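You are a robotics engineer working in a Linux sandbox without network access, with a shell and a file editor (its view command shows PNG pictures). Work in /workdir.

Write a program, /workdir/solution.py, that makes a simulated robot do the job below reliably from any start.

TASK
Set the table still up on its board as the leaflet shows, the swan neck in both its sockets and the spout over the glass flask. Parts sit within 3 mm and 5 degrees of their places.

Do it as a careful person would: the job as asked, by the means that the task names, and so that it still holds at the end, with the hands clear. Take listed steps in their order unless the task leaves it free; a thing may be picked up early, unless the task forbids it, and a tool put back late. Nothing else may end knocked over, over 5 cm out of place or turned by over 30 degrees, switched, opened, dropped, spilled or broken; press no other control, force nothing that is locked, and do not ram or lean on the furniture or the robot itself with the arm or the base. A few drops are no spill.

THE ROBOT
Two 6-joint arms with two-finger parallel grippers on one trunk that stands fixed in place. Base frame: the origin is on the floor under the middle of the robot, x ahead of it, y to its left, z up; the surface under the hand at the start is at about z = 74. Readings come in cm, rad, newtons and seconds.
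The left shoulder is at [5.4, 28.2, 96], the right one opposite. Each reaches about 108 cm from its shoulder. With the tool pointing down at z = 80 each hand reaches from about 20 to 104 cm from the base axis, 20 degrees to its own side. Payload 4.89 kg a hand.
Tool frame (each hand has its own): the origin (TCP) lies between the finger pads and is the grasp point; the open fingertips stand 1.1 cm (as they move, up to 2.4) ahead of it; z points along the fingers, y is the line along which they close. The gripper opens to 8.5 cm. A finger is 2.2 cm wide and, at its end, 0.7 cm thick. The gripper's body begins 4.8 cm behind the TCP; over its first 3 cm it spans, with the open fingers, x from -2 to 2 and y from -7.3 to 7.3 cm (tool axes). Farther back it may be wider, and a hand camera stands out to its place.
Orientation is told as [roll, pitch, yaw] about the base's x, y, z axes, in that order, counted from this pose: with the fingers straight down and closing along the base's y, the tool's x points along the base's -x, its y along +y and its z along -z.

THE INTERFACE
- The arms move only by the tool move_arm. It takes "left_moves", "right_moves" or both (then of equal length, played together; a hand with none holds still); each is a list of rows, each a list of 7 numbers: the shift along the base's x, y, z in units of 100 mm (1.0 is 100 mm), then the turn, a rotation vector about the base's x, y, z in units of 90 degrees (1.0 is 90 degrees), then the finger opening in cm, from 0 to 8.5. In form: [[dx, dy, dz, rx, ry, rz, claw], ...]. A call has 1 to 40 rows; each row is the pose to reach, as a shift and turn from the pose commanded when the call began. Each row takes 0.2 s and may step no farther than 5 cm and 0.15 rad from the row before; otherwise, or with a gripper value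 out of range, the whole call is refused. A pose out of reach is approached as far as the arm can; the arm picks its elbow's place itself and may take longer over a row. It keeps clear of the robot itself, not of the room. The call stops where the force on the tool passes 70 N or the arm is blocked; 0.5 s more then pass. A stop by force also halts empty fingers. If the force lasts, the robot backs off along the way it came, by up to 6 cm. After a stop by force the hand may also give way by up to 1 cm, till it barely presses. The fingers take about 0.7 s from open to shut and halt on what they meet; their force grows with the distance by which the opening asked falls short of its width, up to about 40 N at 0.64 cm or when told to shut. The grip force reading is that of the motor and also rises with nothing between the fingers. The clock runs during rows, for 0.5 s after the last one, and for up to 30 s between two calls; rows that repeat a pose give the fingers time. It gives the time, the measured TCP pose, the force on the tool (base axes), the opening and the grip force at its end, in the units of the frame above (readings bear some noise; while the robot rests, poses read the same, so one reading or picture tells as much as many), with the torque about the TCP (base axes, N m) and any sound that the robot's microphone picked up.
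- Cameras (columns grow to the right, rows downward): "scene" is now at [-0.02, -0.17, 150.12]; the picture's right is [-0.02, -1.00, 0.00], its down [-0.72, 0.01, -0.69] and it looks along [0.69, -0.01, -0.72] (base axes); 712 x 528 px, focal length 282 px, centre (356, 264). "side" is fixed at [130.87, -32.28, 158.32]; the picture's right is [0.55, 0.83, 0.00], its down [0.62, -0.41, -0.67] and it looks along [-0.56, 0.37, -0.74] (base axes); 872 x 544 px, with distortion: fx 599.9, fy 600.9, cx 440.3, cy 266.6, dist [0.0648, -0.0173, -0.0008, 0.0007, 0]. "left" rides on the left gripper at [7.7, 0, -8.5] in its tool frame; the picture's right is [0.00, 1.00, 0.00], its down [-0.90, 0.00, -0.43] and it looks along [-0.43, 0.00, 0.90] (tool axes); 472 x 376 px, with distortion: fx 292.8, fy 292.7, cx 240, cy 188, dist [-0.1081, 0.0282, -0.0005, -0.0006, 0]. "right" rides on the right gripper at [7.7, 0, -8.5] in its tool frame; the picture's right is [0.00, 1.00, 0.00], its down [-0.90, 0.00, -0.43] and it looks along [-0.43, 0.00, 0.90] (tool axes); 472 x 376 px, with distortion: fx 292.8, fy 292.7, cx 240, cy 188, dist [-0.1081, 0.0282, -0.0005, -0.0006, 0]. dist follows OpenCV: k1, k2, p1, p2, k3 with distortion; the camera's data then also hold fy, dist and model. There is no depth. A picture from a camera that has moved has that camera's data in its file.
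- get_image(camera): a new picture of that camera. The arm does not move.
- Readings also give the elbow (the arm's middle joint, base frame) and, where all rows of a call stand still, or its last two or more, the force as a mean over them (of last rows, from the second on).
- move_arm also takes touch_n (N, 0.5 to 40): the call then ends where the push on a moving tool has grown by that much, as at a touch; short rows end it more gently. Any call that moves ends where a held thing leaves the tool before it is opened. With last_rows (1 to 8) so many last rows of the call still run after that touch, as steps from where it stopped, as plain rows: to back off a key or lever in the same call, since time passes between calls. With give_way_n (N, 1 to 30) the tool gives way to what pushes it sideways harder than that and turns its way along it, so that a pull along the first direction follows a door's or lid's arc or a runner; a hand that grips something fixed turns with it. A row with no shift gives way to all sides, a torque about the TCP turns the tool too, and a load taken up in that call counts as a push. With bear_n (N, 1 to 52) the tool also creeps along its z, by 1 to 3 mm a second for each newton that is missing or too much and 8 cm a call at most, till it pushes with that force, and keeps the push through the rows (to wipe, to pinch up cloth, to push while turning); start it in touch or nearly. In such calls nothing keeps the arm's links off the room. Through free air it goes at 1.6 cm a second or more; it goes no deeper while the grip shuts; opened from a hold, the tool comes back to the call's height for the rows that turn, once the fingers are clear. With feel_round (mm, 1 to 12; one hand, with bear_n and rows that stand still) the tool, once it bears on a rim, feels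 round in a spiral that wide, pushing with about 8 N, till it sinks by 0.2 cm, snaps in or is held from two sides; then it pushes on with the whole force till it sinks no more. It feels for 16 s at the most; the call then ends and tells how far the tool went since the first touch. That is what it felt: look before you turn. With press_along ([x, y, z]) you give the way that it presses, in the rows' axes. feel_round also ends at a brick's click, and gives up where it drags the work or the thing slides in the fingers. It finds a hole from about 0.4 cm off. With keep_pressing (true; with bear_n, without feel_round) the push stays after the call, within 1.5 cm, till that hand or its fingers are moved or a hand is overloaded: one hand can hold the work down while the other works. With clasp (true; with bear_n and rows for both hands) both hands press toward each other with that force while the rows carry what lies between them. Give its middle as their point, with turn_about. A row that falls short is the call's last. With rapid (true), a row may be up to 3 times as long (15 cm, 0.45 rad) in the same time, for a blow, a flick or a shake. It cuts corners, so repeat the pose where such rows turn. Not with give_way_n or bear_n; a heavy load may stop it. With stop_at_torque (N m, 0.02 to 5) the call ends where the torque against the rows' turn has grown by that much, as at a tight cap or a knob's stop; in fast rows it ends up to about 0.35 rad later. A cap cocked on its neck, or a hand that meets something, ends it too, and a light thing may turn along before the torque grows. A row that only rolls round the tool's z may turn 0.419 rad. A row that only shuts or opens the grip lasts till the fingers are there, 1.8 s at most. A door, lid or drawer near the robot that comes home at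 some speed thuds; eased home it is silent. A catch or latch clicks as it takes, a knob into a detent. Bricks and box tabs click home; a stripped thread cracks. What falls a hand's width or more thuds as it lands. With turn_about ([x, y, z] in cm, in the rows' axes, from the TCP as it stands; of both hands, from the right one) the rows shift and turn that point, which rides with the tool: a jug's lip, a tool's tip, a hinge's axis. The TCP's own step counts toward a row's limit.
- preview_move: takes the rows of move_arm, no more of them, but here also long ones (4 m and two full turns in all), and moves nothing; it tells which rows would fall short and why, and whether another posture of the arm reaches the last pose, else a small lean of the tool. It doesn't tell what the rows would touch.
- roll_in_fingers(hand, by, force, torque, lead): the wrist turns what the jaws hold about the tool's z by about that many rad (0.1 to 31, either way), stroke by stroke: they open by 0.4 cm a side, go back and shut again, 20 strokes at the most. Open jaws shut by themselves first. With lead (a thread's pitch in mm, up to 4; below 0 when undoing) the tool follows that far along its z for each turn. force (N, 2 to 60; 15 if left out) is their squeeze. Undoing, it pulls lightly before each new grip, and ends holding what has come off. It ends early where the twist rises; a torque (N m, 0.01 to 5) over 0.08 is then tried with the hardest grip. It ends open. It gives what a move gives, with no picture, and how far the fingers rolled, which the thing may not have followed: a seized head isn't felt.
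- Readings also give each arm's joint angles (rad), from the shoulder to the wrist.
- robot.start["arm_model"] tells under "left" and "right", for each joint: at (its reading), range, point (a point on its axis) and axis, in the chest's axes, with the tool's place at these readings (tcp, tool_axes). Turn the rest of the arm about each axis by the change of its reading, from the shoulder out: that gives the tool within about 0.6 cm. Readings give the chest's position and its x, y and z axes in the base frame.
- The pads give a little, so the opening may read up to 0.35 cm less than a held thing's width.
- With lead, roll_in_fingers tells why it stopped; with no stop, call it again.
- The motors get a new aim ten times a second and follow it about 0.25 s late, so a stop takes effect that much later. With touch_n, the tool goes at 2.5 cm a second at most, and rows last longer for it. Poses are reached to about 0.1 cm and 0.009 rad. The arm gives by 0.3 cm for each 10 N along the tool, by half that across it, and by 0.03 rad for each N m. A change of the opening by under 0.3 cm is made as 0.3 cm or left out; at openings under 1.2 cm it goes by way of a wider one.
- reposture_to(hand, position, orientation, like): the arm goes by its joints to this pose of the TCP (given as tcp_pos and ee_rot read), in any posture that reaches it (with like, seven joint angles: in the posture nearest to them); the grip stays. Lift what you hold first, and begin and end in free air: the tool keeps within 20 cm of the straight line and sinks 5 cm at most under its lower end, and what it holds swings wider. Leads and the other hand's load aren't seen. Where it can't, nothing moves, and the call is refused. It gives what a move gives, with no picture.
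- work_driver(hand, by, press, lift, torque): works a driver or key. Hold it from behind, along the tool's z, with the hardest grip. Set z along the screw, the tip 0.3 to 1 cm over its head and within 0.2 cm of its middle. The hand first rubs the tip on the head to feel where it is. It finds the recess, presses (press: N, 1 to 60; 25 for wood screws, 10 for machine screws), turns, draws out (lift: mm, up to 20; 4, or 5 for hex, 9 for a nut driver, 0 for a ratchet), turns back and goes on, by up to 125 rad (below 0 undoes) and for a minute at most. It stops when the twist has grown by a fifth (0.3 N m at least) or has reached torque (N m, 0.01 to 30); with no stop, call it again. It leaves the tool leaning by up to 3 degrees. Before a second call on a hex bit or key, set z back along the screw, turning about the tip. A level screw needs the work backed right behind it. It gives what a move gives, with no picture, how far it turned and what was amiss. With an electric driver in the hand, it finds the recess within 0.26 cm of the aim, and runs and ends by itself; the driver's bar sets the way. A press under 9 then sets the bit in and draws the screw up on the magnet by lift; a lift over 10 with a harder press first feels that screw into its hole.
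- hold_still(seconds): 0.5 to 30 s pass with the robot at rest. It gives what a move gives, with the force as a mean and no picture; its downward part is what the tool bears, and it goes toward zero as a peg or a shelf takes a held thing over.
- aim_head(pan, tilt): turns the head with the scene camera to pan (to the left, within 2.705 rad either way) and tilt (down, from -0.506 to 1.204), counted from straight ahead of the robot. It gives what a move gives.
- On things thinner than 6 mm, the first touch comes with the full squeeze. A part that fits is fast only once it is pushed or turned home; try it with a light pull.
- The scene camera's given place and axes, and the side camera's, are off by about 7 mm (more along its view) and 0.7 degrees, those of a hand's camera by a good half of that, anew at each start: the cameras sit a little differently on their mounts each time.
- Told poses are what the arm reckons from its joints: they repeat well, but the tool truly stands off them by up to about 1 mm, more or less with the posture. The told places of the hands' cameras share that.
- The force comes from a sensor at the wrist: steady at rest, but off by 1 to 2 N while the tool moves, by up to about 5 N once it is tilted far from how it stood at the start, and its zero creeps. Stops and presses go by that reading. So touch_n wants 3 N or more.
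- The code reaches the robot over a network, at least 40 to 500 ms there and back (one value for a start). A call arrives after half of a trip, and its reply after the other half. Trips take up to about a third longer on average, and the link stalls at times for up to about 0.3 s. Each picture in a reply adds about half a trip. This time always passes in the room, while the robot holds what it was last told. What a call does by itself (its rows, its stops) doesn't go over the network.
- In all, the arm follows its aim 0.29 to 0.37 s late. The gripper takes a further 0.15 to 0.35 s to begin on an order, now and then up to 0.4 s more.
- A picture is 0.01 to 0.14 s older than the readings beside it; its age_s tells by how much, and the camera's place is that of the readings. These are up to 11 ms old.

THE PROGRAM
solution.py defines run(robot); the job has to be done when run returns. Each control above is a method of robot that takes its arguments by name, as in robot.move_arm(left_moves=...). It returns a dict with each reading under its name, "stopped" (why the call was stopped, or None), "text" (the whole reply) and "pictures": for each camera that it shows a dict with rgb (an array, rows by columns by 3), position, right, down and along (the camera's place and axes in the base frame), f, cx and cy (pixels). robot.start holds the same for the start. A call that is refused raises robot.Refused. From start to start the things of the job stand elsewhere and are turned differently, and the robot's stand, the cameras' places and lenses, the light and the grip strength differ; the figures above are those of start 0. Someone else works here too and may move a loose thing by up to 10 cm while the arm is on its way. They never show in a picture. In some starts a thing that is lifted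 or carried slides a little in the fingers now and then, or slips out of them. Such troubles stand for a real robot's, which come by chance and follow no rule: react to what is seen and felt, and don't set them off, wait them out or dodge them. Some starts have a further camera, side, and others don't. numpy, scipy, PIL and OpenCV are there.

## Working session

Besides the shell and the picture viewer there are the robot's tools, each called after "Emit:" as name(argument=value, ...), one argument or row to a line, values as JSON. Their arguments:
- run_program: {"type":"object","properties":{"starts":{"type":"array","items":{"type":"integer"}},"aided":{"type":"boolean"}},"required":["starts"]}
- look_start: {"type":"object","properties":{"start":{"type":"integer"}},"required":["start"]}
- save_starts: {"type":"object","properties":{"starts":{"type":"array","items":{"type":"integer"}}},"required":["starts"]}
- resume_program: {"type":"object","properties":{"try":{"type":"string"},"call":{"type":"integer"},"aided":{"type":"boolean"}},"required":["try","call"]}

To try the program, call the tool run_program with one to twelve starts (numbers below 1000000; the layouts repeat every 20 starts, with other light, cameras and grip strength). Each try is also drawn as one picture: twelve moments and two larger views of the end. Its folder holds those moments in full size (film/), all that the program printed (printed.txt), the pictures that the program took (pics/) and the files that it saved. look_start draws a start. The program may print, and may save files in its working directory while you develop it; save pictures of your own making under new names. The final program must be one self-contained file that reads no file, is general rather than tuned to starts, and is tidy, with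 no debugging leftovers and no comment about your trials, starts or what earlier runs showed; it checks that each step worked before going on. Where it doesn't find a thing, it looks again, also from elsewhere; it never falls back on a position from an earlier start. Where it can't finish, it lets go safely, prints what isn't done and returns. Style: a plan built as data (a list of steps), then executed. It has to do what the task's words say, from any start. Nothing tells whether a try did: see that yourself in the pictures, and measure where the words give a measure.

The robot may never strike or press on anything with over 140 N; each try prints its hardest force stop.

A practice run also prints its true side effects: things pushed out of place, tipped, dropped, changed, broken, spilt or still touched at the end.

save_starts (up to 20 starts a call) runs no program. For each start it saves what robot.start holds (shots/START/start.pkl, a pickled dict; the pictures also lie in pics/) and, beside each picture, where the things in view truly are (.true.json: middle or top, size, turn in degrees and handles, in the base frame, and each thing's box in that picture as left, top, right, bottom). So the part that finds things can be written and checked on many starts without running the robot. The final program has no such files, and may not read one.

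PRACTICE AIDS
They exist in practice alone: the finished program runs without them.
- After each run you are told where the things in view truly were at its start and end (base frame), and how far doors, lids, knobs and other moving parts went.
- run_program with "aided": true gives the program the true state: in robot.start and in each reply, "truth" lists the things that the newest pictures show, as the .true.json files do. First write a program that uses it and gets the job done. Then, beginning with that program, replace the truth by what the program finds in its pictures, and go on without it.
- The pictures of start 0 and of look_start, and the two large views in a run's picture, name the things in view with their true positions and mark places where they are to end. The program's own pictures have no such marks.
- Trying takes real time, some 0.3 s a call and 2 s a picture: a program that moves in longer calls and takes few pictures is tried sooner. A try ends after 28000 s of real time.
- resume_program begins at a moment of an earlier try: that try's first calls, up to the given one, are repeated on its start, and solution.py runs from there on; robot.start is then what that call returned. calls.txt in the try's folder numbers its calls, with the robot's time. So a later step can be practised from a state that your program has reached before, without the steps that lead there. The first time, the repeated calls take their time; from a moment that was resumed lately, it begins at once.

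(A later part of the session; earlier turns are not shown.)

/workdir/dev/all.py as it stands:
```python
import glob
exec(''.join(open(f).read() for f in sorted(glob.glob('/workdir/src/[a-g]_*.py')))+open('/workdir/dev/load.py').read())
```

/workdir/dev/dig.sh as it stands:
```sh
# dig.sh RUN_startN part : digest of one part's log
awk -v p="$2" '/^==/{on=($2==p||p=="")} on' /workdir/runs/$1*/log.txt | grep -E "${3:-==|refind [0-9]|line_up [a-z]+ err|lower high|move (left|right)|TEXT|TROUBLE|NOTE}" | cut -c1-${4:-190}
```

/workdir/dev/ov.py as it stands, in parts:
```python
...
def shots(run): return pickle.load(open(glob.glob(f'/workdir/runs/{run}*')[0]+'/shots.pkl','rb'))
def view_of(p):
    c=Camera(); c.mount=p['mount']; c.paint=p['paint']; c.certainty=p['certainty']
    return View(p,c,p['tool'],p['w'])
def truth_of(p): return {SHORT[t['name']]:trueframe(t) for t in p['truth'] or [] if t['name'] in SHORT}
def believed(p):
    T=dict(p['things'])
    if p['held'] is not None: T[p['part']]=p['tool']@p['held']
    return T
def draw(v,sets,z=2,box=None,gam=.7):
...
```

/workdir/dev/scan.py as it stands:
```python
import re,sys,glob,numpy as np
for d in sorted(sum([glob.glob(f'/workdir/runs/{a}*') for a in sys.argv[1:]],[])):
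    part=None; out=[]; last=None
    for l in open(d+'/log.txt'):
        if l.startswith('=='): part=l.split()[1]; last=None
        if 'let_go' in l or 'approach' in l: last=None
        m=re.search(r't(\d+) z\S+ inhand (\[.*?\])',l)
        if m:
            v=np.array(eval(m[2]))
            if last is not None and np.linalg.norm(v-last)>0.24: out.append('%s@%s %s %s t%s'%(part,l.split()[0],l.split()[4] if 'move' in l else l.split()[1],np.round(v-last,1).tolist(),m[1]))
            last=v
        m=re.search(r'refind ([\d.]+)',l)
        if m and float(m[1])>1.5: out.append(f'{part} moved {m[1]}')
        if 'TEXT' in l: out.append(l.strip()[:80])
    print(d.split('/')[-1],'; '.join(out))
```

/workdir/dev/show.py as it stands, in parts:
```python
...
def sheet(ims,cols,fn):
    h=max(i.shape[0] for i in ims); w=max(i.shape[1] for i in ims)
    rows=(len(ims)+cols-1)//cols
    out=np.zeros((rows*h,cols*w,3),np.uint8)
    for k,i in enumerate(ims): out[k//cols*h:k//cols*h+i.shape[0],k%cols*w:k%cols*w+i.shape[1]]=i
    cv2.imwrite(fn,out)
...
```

Emit:
run_program(
  starts=[0,2,3,4,5,7,9,10,13,15],
  aided=true,
)

```text
start 0: the program ran to its end; ended at 269 s after 125 calls; force stops 0; side effects: alembic trivet is still touched; picture: runs/017_start0/film.png
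truly, at the start (base frame, cm): still board middle [83.9, -11.2, 79.1], turned -172.0 degrees; spirit burner middle [55.8, 27.7, 75.7], turned 12.0 degrees; iron trivet middle [82.4, 22.3, 76.2], turned 114.0 degrees; copper boiler middle [65.4, 26.0, 77.5], turned -87.0 degrees; brass sieve middle [61.2, 6.7, 75.7], turned 71.0 degrees; copper column middle [86.4, 39.4, 76.5], turned -179.0 degrees; onion dome middle [59.2, -10.6, 76.9], turned -7.0 degrees; copper cooler middle [60.5, -29.0, 78.5], turned 102.0 degrees; swan neck pipe middle [91.3, -33.7, 80.2], turned -75.0 degrees; glass flask middle [74.9, -28.1, 76.5], turned -103.0 degrees; leaflet middle [106.4, 22.4, 87.3], turned -103.0 degrees; pipe rest middle [91.3, -33.7, 77.7], turned -75.0 degrees
truly, at the end (base frame, cm): still board middle [83.9, -11.2, 79.1], turned -172.0 degrees; spirit burner middle [91.8, -10.0, 77.5], turned -9.0 degrees; iron trivet middle [92.2, -10.5, 80.0], turned 64.0 degrees; copper boiler middle [65.4, 26.0, 77.5], turned -87.0 degrees; brass sieve middle [61.2, 6.7, 75.7], turned 71.0 degrees; copper column middle [86.4, 39.4, 76.5], turned -179.0 degrees; onion dome middle [59.2, -10.6, 76.9], turned -7.0 degrees; copper cooler middle [60.5, -29.0, 78.5], turned 102.0 degrees; swan neck pipe middle [91.3, -33.7, 80.2], turned -75.0 degrees; glass flask middle [74.9, -28.1, 76.5], turned -103.0 degrees; pipe rest middle [91.3, -33.7, 77.7], turned -75.0 degrees; leaflet middle [106.4, 22.4, 87.3], turned -103.0 degrees
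trouble at call 124 the trivet does not go in
highs ['tri1.05', 'tri1.00', 'tri0.37', 'tri0.85', 'tri0.79']
final bur 0.09, tri 1.79 y-4 t3, boi 45.09, sie 36.64, col 51.14, dom 36.21, fla 15.59, coo 27.22 y-86, nec 27.43 y97

start 2: the program ran to its end; ended at 154 s after 65 calls; force stops 0; side effects: none; picture: runs/017_start2/film.png
truly, at the start (base frame, cm): still board middle [83.7, -4.0, 79.1], turned -169.0 degrees; spirit burner middle [54.0, 1.0, 75.7], turned -69.0 degrees; iron trivet middle [72.1, 18.7, 76.2], turned 120.0 degrees; copper boiler middle [49.8, 34.6, 77.5], turned -43.0 degrees; brass sieve middle [59.3, 22.2, 75.7], turned -25.0 degrees; copper column middle [69.9, 32.7, 76.5], turned -3.0 degrees; onion dome middle [56.0, 11.7, 76.9], turned -84.0 degrees; copper cooler middle [52.5, -11.9, 78.5], turned 119.0 degrees; swan neck pipe middle [77.6, -28.7, 80.2], turned -97.0 degrees; glass flask middle [53.8, -24.4, 76.5], turned -133.0 degrees; pipe rest middle [77.6, -28.7, 77.7], turned -97.0 degrees; leaflet middle [95.7, 32.9, 87.3], turned -102.0 degrees
truly, at the end (base frame, cm): still board middle [83.7, -4.0, 79.1], turned -169.0 degrees; spirit burner middle [91.5, -2.4, 77.5], turned -73.0 degrees; iron trivet middle [65.9, 11.1, 76.2], turned 135.0 degrees; copper boiler middle [49.8, 34.6, 77.5], turned -43.0 degrees; brass sieve middle [59.3, 22.2, 75.7], turned -25.0 degrees; copper column middle [69.9, 32.7, 76.5], turned -3.0 degrees; onion dome middle [56.0, 11.7, 76.9], turned -84.0 degrees; copper cooler middle [52.5, -11.9, 78.5], turned 119.0 degrees; swan neck pipe middle [77.6, -28.7, 80.2], turned -97.0 degrees; glass flask middle [53.8, -24.4, 76.5], turned -133.0 degrees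; leaflet middle [95.7, 32.9, 87.3], turned -102.0 degrees; pipe rest middle [77.6, -28.7, 77.7], turned -97.0 degrees
trouble at call 64 the trivet is not in sight
highs []
final bur 0.09, tri 29.08 y-56, boi 56.13, sie 42.10, col 42.93, dom 41.37, fla 26.52, coo 27.93 y-72, nec 29.72 y72

start 3: the program ran to its end; ended at 271 s after 118 calls; force stops 0; side effects: none; picture: runs/017_start3/film.png
truly, at the start (base frame, cm): still board middle [76.3, 4.4, 79.1], turned 1.0 degrees; spirit burner middle [51.3, 13.2, 75.7], turned 155.0 degrees; iron trivet middle [74.6, 23.5, 76.2], turned -166.0 degrees; copper boiler middle [55.0, 46.9, 77.5], turned 151.0 degrees; brass sieve middle [51.0, 33.5, 75.7], turned 18.0 degrees; copper column middle [75.9, 49.0, 76.5], turned 7.0 degrees; onion dome middle [56.2, -30.0, 76.9], turned -138.0 degrees; copper cooler middle [61.9, -18.8, 78.5], turned 161.0 degrees; swan neck pipe middle [77.4, -27.3, 80.2], turned -61.0 degrees; glass flask middle [60.1, -6.9, 76.5], turned -28.0 degrees; leaflet middle [98.5, 36.1, 87.3], turned -84.0 degrees; pipe rest middle [77.4, -27.3, 77.7], turned -61.0 degrees
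truly, at the end (base frame, cm): still board middle [76.3, 4.4, 79.1], turned 1.0 degrees; spirit burner middle [68.3, 4.2, 77.5], turned 141.0 degrees; iron trivet middle [68.2, 4.3, 78.0], turned -119.0 degrees; copper boiler middle [68.2, 4.2, 83.2], turned 122.0 degrees; brass sieve middle [51.2, 33.8, 75.7], turned 22.0 degrees; copper column middle [75.9, 49.0, 76.5], turned 7.0 degrees; onion dome middle [56.2, -30.0, 76.9], turned -138.0 degrees; copper cooler middle [61.9, -18.8, 78.5], turned 161.0 degrees; swan neck pipe middle [77.4, -27.3, 80.2], turned -61.0 degrees; glass flask middle [60.1, -6.9, 76.5], turned -28.0 degrees
trouble at call 117 the arm did not arrive
highs []
final bur 0.06, tri 0.11, boi 0.12, sie 35.89, col 46.86, dom 39.58, fla 29.58, coo 30.75 y160, nec 34.81 y-62

start 4: the program ran to its end; ended at 528 s after 251 calls; force stops 0; side effects: none; picture: runs/017_start4/film.png
truly, at the start (base frame, cm): still board middle [81.1, -3.3, 79.1], turned -167.0 degrees; spirit burner middle [58.9, 5.4, 75.7], turned -84.0 degrees; iron trivet middle [79.5, 26.2, 76.2], turned 1.0 degrees; copper boiler middle [60.5, 34.5, 77.5], turned -73.0 degrees; brass sieve middle [49.0, 18.1, 75.7], turned -178.0 degrees; copper column middle [74.9, 46.8, 76.5], turned -162.0 degrees; onion dome middle [58.2, 16.1, 76.9], turned 126.0 degrees; copper cooler middle [56.1, -21.2, 78.5], turned -144.0 degrees; swan neck pipe middle [81.4, -25.6, 80.2], turned -90.0 degrees; glass flask middle [59.5, -41.1, 76.5], turned 52.0 degrees; pipe rest middle [81.4, -25.6, 77.7], turned -90.0 degrees
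truly, at the end (base frame, cm): still board middle [81.1, -3.3, 79.1], turned -167.0 degrees; spirit burner middle [88.9, -1.5, 77.5], turned -101.0 degrees; iron trivet middle [88.9, -1.5, 78.0], turned -46.0 degrees; copper boiler middle [89.0, -1.4, 83.2], turned -90.0 degrees; brass sieve middle [89.0, -1.5, 86.8], turned 165.0 degrees; copper column middle [89.0, -1.4, 88.2], turned 151.0 degrees; onion dome middle [89.0, -1.4, 92.6], turned 110.0 degrees; copper cooler middle [74.6, -4.8, 86.3], turned -167.0 degrees; swan neck pipe middle [82.7, -2.9, 94.4], turned -167.0 degrees; glass flask middle [70.3, -5.9, 78.3], turned 81.0 degrees
highs []
final bur 0.01, tri 0.01, boi 0.15, sie 0.11, col 0.15, dom 0.15, fla 0.15, coo 0.05, nec 0.15

start 5: the program ran to its end; ended at 170 s after 72 calls; force stops 0; side effects: alembic trivet is still touched; picture: runs/017_start5/film.png
truly, at the start (base frame, cm): still board middle [92.0, -12.3, 79.1], turned -171.0 degrees; spirit burner middle [65.7, 24.7, 75.7], turned -177.0 degrees; iron trivet middle [77.2, 10.2, 76.2], turned -150.0 degrees; copper boiler middle [56.6, 12.6, 77.5], turned -64.0 degrees; brass sieve middle [65.4, -8.0, 75.7], turned 87.0 degrees; copper column middle [76.0, 31.4, 76.5], turned 98.0 degrees; onion dome middle [53.1, -1.5, 76.9], turned 165.0 degrees; copper cooler middle [55.2, -20.9, 78.5], turned -112.0 degrees; swan neck pipe middle [75.2, -41.4, 80.2], turned -119.0 degrees; glass flask middle [63.4, -42.9, 76.5], turned 163.0 degrees; pipe rest middle [75.2, -41.4, 77.7], turned -119.0 degrees; leaflet middle [101.1, 23.8, 87.3], turned -92.0 degrees
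truly, at the end (base frame, cm): still board middle [92.0, -12.3, 79.1], turned -171.0 degrees; spirit burner middle [100.0, -11.0, 77.5], turned -153.0 degrees; iron trivet middle [100.0, -11.0, 79.5], turned -170.0 degrees; copper boiler middle [56.6, 12.6, 77.5], turned -64.0 degrees; brass sieve middle [65.4, -8.0, 75.7], turned 87.0 degrees; copper column middle [76.0, 31.4, 76.5], turned 98.0 degrees; onion dome middle [53.1, -1.5, 76.9], turned 165.0 degrees; copper cooler middle [55.2, -20.9, 78.5], turned -112.0 degrees; swan neck pipe middle [75.2, -41.4, 80.2], turned -119.0 degrees; glass flask middle [63.4, -42.9, 76.5], turned 163.0 degrees; pipe rest middle [75.2, -41.4, 77.7], turned -119.0 degrees; leaflet middle [101.1, 23.8, 87.3], turned -92.0 degrees
trouble at call 71 the arm did not arrive
highs []
final bur 0.11, tri 1.50, boi 49.67, sie 36.37, col 50.10, dom 50.28, fla 33.94, coo 32.77 y59, nec 37.37 y52

start 7: the program ran to its end; ended at 409 s after 167 calls; force stops 0; side effects: none; picture: runs/017_start7/film.png
truly, at the start (base frame, cm): still board middle [88.7, 4.5, 79.1], turned 20.0 degrees; spirit burner middle [66.1, 13.6, 75.7], turned -117.0 degrees; iron trivet middle [70.5, 25.0, 76.2], turned -21.0 degrees; copper boiler middle [71.4, 50.5, 77.5], turned 123.0 degrees; brass sieve middle [57.5, 42.4, 75.7], turned -132.0 degrees; copper column middle [91.4, 39.9, 76.5], turned 83.0 degrees; onion dome middle [61.2, -3.1, 76.9], turned 150.0 degrees; copper cooler middle [67.9, -30.2, 78.5], turned -139.0 degrees; swan neck pipe middle [87.1, -21.9, 80.2], turned -80.0 degrees; glass flask middle [57.8, 13.7, 76.5], turned -124.0 degrees; pipe rest middle [87.1, -21.9, 77.7], turned -80.0 degrees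; leaflet middle [109.0, 40.8, 87.3], turned -93.0 degrees
truly, at the end (base frame, cm): still board middle [88.7, 4.5, 79.1], turned 20.0 degrees; spirit burner middle [81.2, 1.9, 77.5], turned -142.0 degrees; iron trivet middle [81.1, 1.8, 78.0], turned -99.0 degrees; copper boiler middle [81.2, 1.8, 83.2], turned 83.0 degrees; brass sieve middle [81.2, 1.8, 86.8], turned -171.0 degrees; copper column middle [81.2, 1.8, 88.2], turned 57.0 degrees; onion dome middle [81.2, 1.7, 92.6], turned 154.0 degrees; copper cooler middle [67.9, -30.2, 78.5], turned -139.0 degrees; swan neck pipe middle [87.1, -21.9, 80.2], turned -80.0 degrees; glass flask middle [57.8, 13.7, 76.5], turned -124.0 degrees
trouble at call 166 the flask is not in sight
highs []
final bur 0.14, tri 0.09, boi 0.04, sie 0.04, col 0.04, dom 0.07, fla 41.63, coo 43.49 y-159, nec 29.53 y-100

start 9: the program ran to its end; ended at 269 s after 118 calls; force stops 0; side effects: alembic trivet is still touched; picture: runs/017_start9/film.png
truly, at the start (base frame, cm): still board middle [69.3, -13.8, 79.1], turned -10.0 degrees; spirit burner middle [48.3, 14.3, 75.7], turned 93.0 degrees; iron trivet middle [69.6, 15.7, 76.2], turned 90.0 degrees; copper boiler middle [56.8, 31.6, 77.5], turned -6.0 degrees; brass sieve middle [45.3, -17.3, 75.7], turned -24.0 degrees; copper column middle [55.6, 6.7, 76.5], turned 1.0 degrees; onion dome middle [62.6, -41.1, 76.9], turned -127.0 degrees; copper cooler middle [48.2, -43.1, 78.5], turned 116.0 degrees; swan neck pipe middle [78.5, -35.6, 80.2], turned -81.0 degrees; glass flask middle [63.2, -30.3, 76.5], turned 100.0 degrees; leaflet middle [94.9, 24.3, 87.3], turned -81.0 degrees; pipe rest middle [78.5, -35.6, 77.7], turned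 -81.0 degrees
truly, at the end (base frame, cm): still board middle [69.3, -13.8, 79.1], turned -10.0 degrees; spirit burner middle [61.4, -12.3, 77.5], turned 68.0 degrees; iron trivet middle [61.5, -12.5, 79.4], turned 105.0 degrees; copper boiler middle [56.8, 31.6, 77.5], turned -6.0 degrees; brass sieve middle [45.3, -17.3, 75.7], turned -24.0 degrees; copper column middle [55.6, 6.7, 76.5], turned 1.0 degrees; onion dome middle [62.6, -41.1, 76.9], turned -127.0 degrees; copper cooler middle [48.2, -43.1, 78.5], turned 116.0 degrees; swan neck pipe middle [78.5, -35.6, 80.2], turned -81.0 degrees; glass flask middle [63.2, -30.3, 76.5], turned 100.0 degrees; pipe rest middle [78.5, -35.6, 77.7], turned -81.0 degrees; leaflet middle [94.9, 24.3, 87.3], turned -81.0 degrees
trouble at call 117 the trivet does not go in
highs ['tri1.09', 'tri1.08', 'tri0.94', 'tri1.06', 'tri1.05']
final bur 0.11, tri 1.41 y-5, boi 44.62, sie 20.17, col 23.15, dom 32.73, fla 22.42, coo 39.98 y126, nec 28.33 y-71

start 10: the program ran to its end; ended at 539 s after 239 calls; force stops 0; side effects: none; picture: runs/017_start10/film.png
truly, at the start (base frame, cm): still board middle [71.1, 4.3, 79.1], turned -96.0 degrees; spirit burner middle [54.7, 16.5, 75.7], turned 25.0 degrees; iron trivet middle [69.7, 36.5, 76.2], turned 97.0 degrees; copper boiler middle [54.0, 34.5, 77.5], turned -86.0 degrees; brass sieve middle [46.9, 13.9, 75.7], turned 68.0 degrees; copper column middle [74.1, 50.0, 76.5], turned 106.0 degrees; onion dome middle [54.0, -3.4, 76.9], turned 105.0 degrees; copper cooler middle [52.2, -40.1, 78.5], turned -71.0 degrees; swan neck pipe middle [70.3, -28.4, 80.2], turned -70.0 degrees; glass flask middle [53.5, -26.2, 76.5], turned 40.0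 degrees; leaflet middle [92.8, 39.4, 87.3], turned -91.0 degrees; pipe rest middle [70.3, -28.4, 77.7], turned -70.0 degrees
truly, at the end (base frame, cm): still board middle [71.1, 4.3, 79.1], turned -96.0 degrees; spirit burner middle [71.9, 12.3, 77.5], turned 33.0 degrees; iron trivet middle [72.0, 12.3, 78.0], turned 144.0 degrees; copper boiler middle [71.9, 12.2, 83.2], turned -107.0 degrees; brass sieve middle [71.9, 12.2, 86.8], turned 62.0 degrees; copper column middle [71.9, 12.2, 88.2], turned 100.0 degrees; onion dome middle [71.9, 12.3, 92.6], turned 121.0 degrees; copper cooler middle [70.5, -2.4, 86.3], turned -95.0 degrees; swan neck pipe middle [71.3, 5.8, 94.4], turned -96.0 degrees; glass flask middle [70.0, -6.6, 78.3], turned 123.0 degrees
highs []
final bur 0.06, tri 0.08, boi 0.07, sie 0.07, col 0.07, dom 0.06, fla 0.06, coo 0.07, nec 0.04

start 13: the program ran to its end; ended at 507 s after 233 calls; force stops 0; side effects: none; picture: runs/017_start13/film.png
truly, at the start (base frame, cm): still board middle [82.8, -1.2, 79.1], turned -100.0 degrees; spirit burner middle [66.4, 11.0, 75.7], turned -82.0 degrees; iron trivet middle [79.4, 22.7, 76.2], turned -115.0 degrees; copper boiler middle [68.9, 41.1, 77.5], turned -80.0 degrees; brass sieve middle [65.1, -4.8, 75.7], turned 136.0 degrees; copper column middle [88.7, 38.9, 76.5], turned 89.0 degrees; onion dome middle [61.9, -15.1, 76.9], turned 8.0 degrees; copper cooler middle [102.4, -15.9, 78.5], turned -48.0 degrees; swan neck pipe middle [90.6, -30.8, 80.2], turned -103.0 degrees; glass flask middle [62.9, -28.0, 76.5], turned -132.0 degrees; pipe rest middle [90.6, -30.8, 77.7], turned -103.0 degrees
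truly, at the end (base frame, cm): still board middle [82.8, -1.2, 79.1], turned -100.0 degrees; spirit burner middle [84.2, 6.7, 77.5], turned -77.0 degrees; iron trivet middle [84.2, 6.6, 78.0], turned -99.0 degrees; copper boiler middle [84.2, 6.6, 83.2], turned -119.0 degrees; brass sieve middle [84.1, 6.6, 86.8], turned 141.0 degrees; copper column middle [84.2, 6.6, 88.2], turned 64.0 degrees; onion dome middle [84.2, 6.6, 92.6], turned 13.0 degrees; copper cooler middle [81.7, -7.9, 86.3], turned -99.0 degrees; swan neck pipe middle [83.1, 0.2, 94.4], turned -100.0 degrees; glass flask middle [81.0, -12.0, 78.3], turned -52.0 degrees
highs []
final bur 0.02, tri 0.08, boi 0.08, sie 0.12, col 0.08, dom 0.08, fla 0.11, coo 0.09, nec 0.09

start 15: the program ran to its end; ended at 493 s after 236 calls; force stops 0; side effects: none; picture: runs/017_start15/film.png
truly, at the start (base frame, cm): still board middle [78.3, -4.1, 79.1], turned -171.0 degrees; spirit burner middle [74.4, 13.5, 75.7], turned -99.0 degrees; iron trivet middle [86.7, 14.3, 76.2], turned 135.0 degrees; copper boiler middle [64.3, 45.4, 77.5], turned -161.0 degrees; brass sieve middle [88.4, 31.4, 75.7], turned -82.0 degrees; copper column middle [81.0, 45.0, 76.5], turned -135.0 degrees; onion dome middle [53.2, -3.9, 76.9], turned -133.0 degrees; copper cooler middle [62.2, -36.3, 78.5], turned -104.0 degrees; swan neck pipe middle [89.7, -32.1, 80.2], turned -80.0 degrees; glass flask middle [102.0, -9.4, 76.5], turned -146.0 degrees; pipe rest middle [89.7, -32.1, 77.7], turned -80.0 degrees
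truly, at the end (base frame, cm): still board middle [78.3, -4.0, 79.1], turned -171.0 degrees; spirit burner middle [86.2, -2.8, 77.5], turned -120.0 degrees; iron trivet middle [86.2, -2.7, 78.0], turned 69.0 degrees; copper boiler middle [86.2, -2.6, 83.2], turned 162.0 degrees; brass sieve middle [86.2, -2.6, 86.8], turned -102.0 degrees; copper column middle [86.3, -2.6, 88.2], turned -170.0 degrees; onion dome middle [86.3, -2.6, 92.6], turned -139.0 degrees; copper cooler middle [71.7, -5.0, 86.3], turned -171.0 degrees; swan neck pipe middle [79.9, -3.7, 94.4], turned -171.0 degrees; glass flask middle [67.4, -5.7, 78.3], turned -152.0 degrees
highs []
final bur 0.05, tri 0.05, boi 0.15, sie 0.15, col 0.18, dom 0.18, fla 0.04, coo 0.06, nec 0.14
```

```bash
cd /workdir; python dev/scan.py 017; f(){ sed -E 's/ t [0-9.]+//; s/M \[[^]]*\]//; s/seat\///' | cut -c1-${1:-200}; }; echo S3; grep -v FINAL runs/017_start3/log.txt | tail -8 | f 330; echo S5; grep -v FINAL runs/017_start5/log.txt | tail -5 | f 330; echo S9; sh dev/dig.sh 017_start9 trivet 'take|travel' 300 | f | tail -7;  echo S0; sh dev/dig.sh 017_start0 trivet 'take|travel' 300 | f | tail -6
```

```text
017_start0 
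017_start10 trivet moved 9.06
017_start13 
017_start15 
017_start2 
017_start3 sieve@117 seat/travel [-0.2, 0.4, 16.4] t0; TEXT heard: thud
017_start4 trivet moved 6.82
017_start5 
017_start7 
017_start9 trivet@72 seat/travel [0.0, 0.0, 0.6] t1
S3
113   move l 1 take [51.15, 33.39, 78.41] F [0.3, 0.0, 0.5]  w 1.27 23.1  
114   hold l 0 take [51.15, 33.39, 78.41] F [-0.1, -0.1, 0.6]  w 1.27 22.7  
115   look 40 take TRUE [51.0, 33.4, 75.8] y18 t0 z74.0
116   move l 7 take [51.12, 33.41, 80.43] F [0.2, -0.3, -0.4]  w 1.27 22.7  TRUE [51.0, 33.4, 77.8] y18 t0 z76.0 inhand [0.1, -0.0, 2.6]
117   move l 31 travel [51.09, 33.39, 94.7] F [0.5, -0.1, 0.3]  w 0.0 18.2 stopped in row 11 (left hand): the held thing left the tool; the commanded pose is now the measured one TRUE [51.2, 33.8, 75.7] y22 t0 z74.0 inhand [-0.1, 0.4, 19.0] heard=thud
     TEXT heard: thud
   TROUBLE the arm did not arrive
bur-0.05 tri-0.07 boi-0.01
S5
69   look 25 take TRUE [77.1, 9.9, 76.2] y-149 t0 z74.0
70   move r 7 take [78.09, 5.65, 79.98] F [-0.3, -0.8, -2.0]  w 1.15 43.1  TRUE [77.1, 9.9, 78.2] y-149 t0 z76.0 inhand [0.7, 4.4, 1.7]
71   move r 28 travel [99.39, -15.33, 81.32] F [0.8, -0.1, -2.5]  w 1.15 42.7  TRUE [100.0, -11.0, 79.5] y-170 t0 z77.3 inhand [0.7, 4.4, 1.7]
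   TROUBLE the arm did not arrive
bur-0.07
S9
66   move l 13 take [72.75, 18.92, 78.63] F [-0.2, -0.2, -0.3]  w 3.2 0.0  
67   look 24 take TRUE [69.6, 15.7, 76.2] y90 t0 z74.0
68   move l 1 take [72.76, 18.91, 78.63] F [0.1, 0.2, -0.1]  w 1.12 20.8  
69   hold l 0 take [72.76, 18.91, 78.63] F [0.3, 0.0, 0.2]  w 1.12 20.5  
70   look 25 take TRUE [69.6, 15.8, 76.2] y89 t0 z74.0
71   move l 7 take [72.72, 18.94, 80.61] F [-0.3, 0.0, -2.4]  w 1.12 20.9  TRUE [69.6, 15.9, 78.2] y89 t0 z75.9 inhand [-0.0, -4.4, 2.4]
72   move l 28 travel [63.34, -8.35, 82.5] F [-0.4, -0.1, -2.5]  w 1.08 21.2  TRUE [61.5, -12.3, 79.5] y105 t1 z77.2 inhand [-0.0, -4.4, 3.0]
S0
69   look 25 take TRUE [82.4, 22.3, 76.2] y114 t0 z74.0
70   move l 1 take [81.88, 17.97, 78.65] F [1.3, 0.7, 0.3]  w 1.2 40.0  
71   hold l 0 take [81.88, 17.96, 78.65] F [1.0, 0.6, 0.5]  w 1.2 40.1  
72   look 26 take TRUE [82.8, 22.2, 76.2] y110 t0 z74.0
73   move l 7 take [81.86, 17.97, 80.59] F [0.2, 0.5, -3.2]  w 1.2 40.1  TRUE [82.8, 22.2, 78.1] y110 t1 z75.8 inhand [0.7, 4.3, 2.4]
74   move l 29 travel [88.18, -12.54, 82.48] F [-0.5, 1.1, -2.0]  w 1.16 40.1  TRUE [91.9, -10.3, 79.9] y64 t4 z77.1 inhand [0.6, 4.3, 2.5]
```

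```bash
cd /workdir && f(){ sed -E 's/ t [0-9.]+//; s/M \[[^]]*\]//; s/seat\///' | cut -c1-${1:-200}; }; sh dev/dig.sh 017_start5 trivet '.' 300 | f 150 | head -14; sh dev/dig.sh 017_start9 trivet | head -6;  sh dev/dig.sh 017_start0 trivet | head -12; sh dev/dig.sh 017_start2 trivet '.' | f 130| head; sh dev/dig.sh 017_start7 flask '.' | f 130| head -7
cat > /tmp/h.py <<'EOF'
exec(open('/workdir/dev/ov.py').read())
ims=[]
for run,i in (('017_start2',-1),('017_start7',-1),('017_start9',25),('017_start9',26),('017_start0',26),('017_start0',27)):
    S=shots(run); p=S[i]; v=view_of(p)
    ims.append(draw(v,[(believed(p),(0,0,255))],1.15))
sheet(ims,3,'dev/a.png')
EOF
python /tmp/h.py
```

```text
== trivet
60   move r 19 approach/travel [78.12, 5.62, 93.23] F [0.5, 0.2, -0.7]  w 5.52 0.1  
61   look 22 approach TRUE [77.2, 10.2, 76.2] y-150 t0 z74.0
   refind 0.06 trivet err [0.07, -0.09, -0.03] -0.2 [0.77, 0.71, 0.98, 459.0]
62   move r 11 approach/travel [78.14, 5.69, 82.71] F [-0.7, -0.6, -0.3]  w 5.52 0.0  
63   look 23 approach TRUE [77.2, 10.2, 76.2] y-150 t0 z74.0
   refind 0.02 trivet err [0.06, -0.09, -0.02] -0.2 [0.73, 0.66, 0.97, 575.0]
   move right cost 2.4 tilt 27 True
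64   move r 1 take [78.14, 5.69, 82.71] F [-0.2, -0.3, -0.1]  w 3.2 0.0  
65   move r 13 take [78.15, 5.7, 78.04] F [0.7, 0.2, -0.9]  w 3.2 0.1  
66   look 24 take TRUE [77.2, 10.2, 76.2] y-150 t0 z74.0
67   move r 1 take [78.14, 5.69, 78.04] F [0.4, -0.2, -0.9]  w 1.15 42.9  
68   hold r 0 take [78.14, 5.69, 78.04] F [0.5, -0.1, -0.6]  w 1.15 42.9  
69   look 25 take TRUE [77.1, 9.9, 76.2] y-149 t0 z74.0
== trivet
   refind 0.06 trivet err [-0.06, 0.03, -0.05] -0.2 [0.74, 0.69, 0.99, 421.0]
   refind 0.04 trivet err [-0.07, 0.03, -0.04] -0.4 [0.71, 0.66, 0.98, 532.0]
   move left cost 0.9 tilt -0 True
   line_up trivet err [-0.07, -0.07, 0.63] 4.5 board err [-0.05, 0.11, 0.03] -0.1
   lower high 1.09 xy [0.05, 0.02] turn [-0.001, 0.006, -0.004]
== trivet
   refind 0.09 trivet err [0.16, 0.02, -0.02] 0.1 [0.69, 0.72, 0.95, 416.0]
   refind 0.10 trivet err [0.18, 0.02, 0.0] 0.3 [0.59, 0.72, 0.93, 633.0]
   move left cost 2.6 tilt 27 True
   line_up trivet err [-0.1, 0.28, 0.72] 4.1 board err [0.02, -0.02, 0.0] 0.3
   lower high 1.05 xy [-0.0, 0.1] turn [0.006, 0.002, -0.005]
   line_up trivet err [-0.14, 0.34, 0.71] 4.1 board err [0.06, -0.11, 0.01] 0.9
   line_up trivet err [-0.15, 0.31, 0.63] 4.2 board err [0.08, -0.15, 0.02] 1.1
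   lower high 1.00 xy [0.02, -0.03] turn [0.02, -0.002, -0.0]
   line_up trivet err [-0.14, 0.37, 0.61] 4.0 board err [0.1, -0.12, 0.03] 1.1
   line_up trivet err [-0.15, 0.36, 0.62] 4.1 board err [0.13, -0.12, 0.05] 1.1
   lower high 0.37 xy [-0.35, 0.05] turn [0.016, -0.025, 0.003]
== trivet
61   move r 18 approach/travel [75.24, 15.26, 93.74] F [0.0, -0.2, 0.4]  w 5.53 0.1  
62   look 23 approach TRUE [72.1, 18.7, 76.2] y120 t0 z74.0
   refind 0.17 trivet err [0.02, -0.09, -0.04] 0.3 [0.69, 0.74, 0.97, 453.0]
63   move r 11 approach/travel [75.19, 15.36, 83.22] F [-0.7, -0.6, 0.6]  w 5.53 0.0  
64   look 24 approach TRUE [65.9, 11.1, 76.2] y135 t0 z74.0
   TROUBLE the trivet is not in sight
bur-0.02
FINAL burner [0.04, -0.08, -0.0] 0 0
FINAL trivet [22.59, -18.22, -1.8] -55.999999999999964 0
== flask
165   move l 14 approach/travel [58.28, 13.59, 94.1] F [-0.6, -1.4, -0.5]  w 3.36 0.1  
166   look 57 approach TRUE [57.8, 13.7, 76.5] y-124 t0 z74.0
   TROUBLE the flask is not in sight
bur-0.04 tri-0.06 boi0.01 sie-0.02 col-0.03 dom-0.02
FINAL burner [0.06, 0.12, -0.0] 0 0
FINAL trivet [-0.07, 0.06, -0.0] 0.9999999999999887 0
```

View /workdir/dev/a.png

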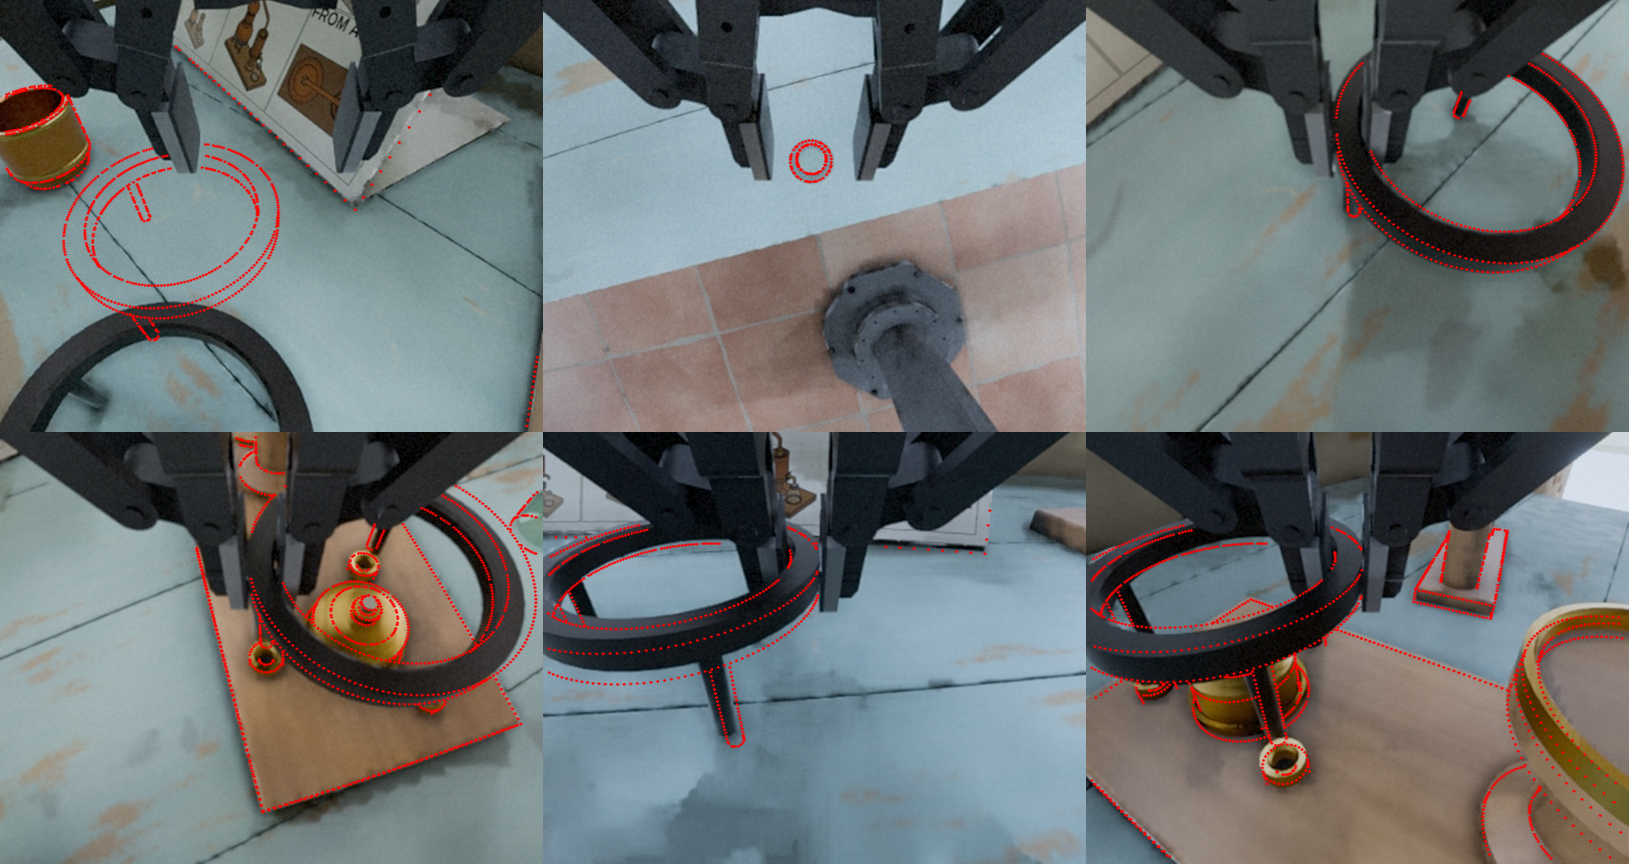

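```bash
cd /workdir && cat > /tmp/h.py <<'EOF'
exec(open('/workdir/dev/ov.py').read())
S=shots('017_start7'); p=S[-1]; v=view_of(p); print(believed(p)['flask'][:3,3], truth_of(p)['flask'][:3,3])
ims=[draw(v,[],5,(190,190,290,280)),draw(v,[({'flask':truth_of(p)['flask']},(0,255,0))],5,(190,190,290,280))]
sheet(ims,3,'dev/a.png')
EOF
python /tmp/h.py
```

```text
[57.71079267 13.6684325  74.00513503] [57.8 13.7 74. ]
```

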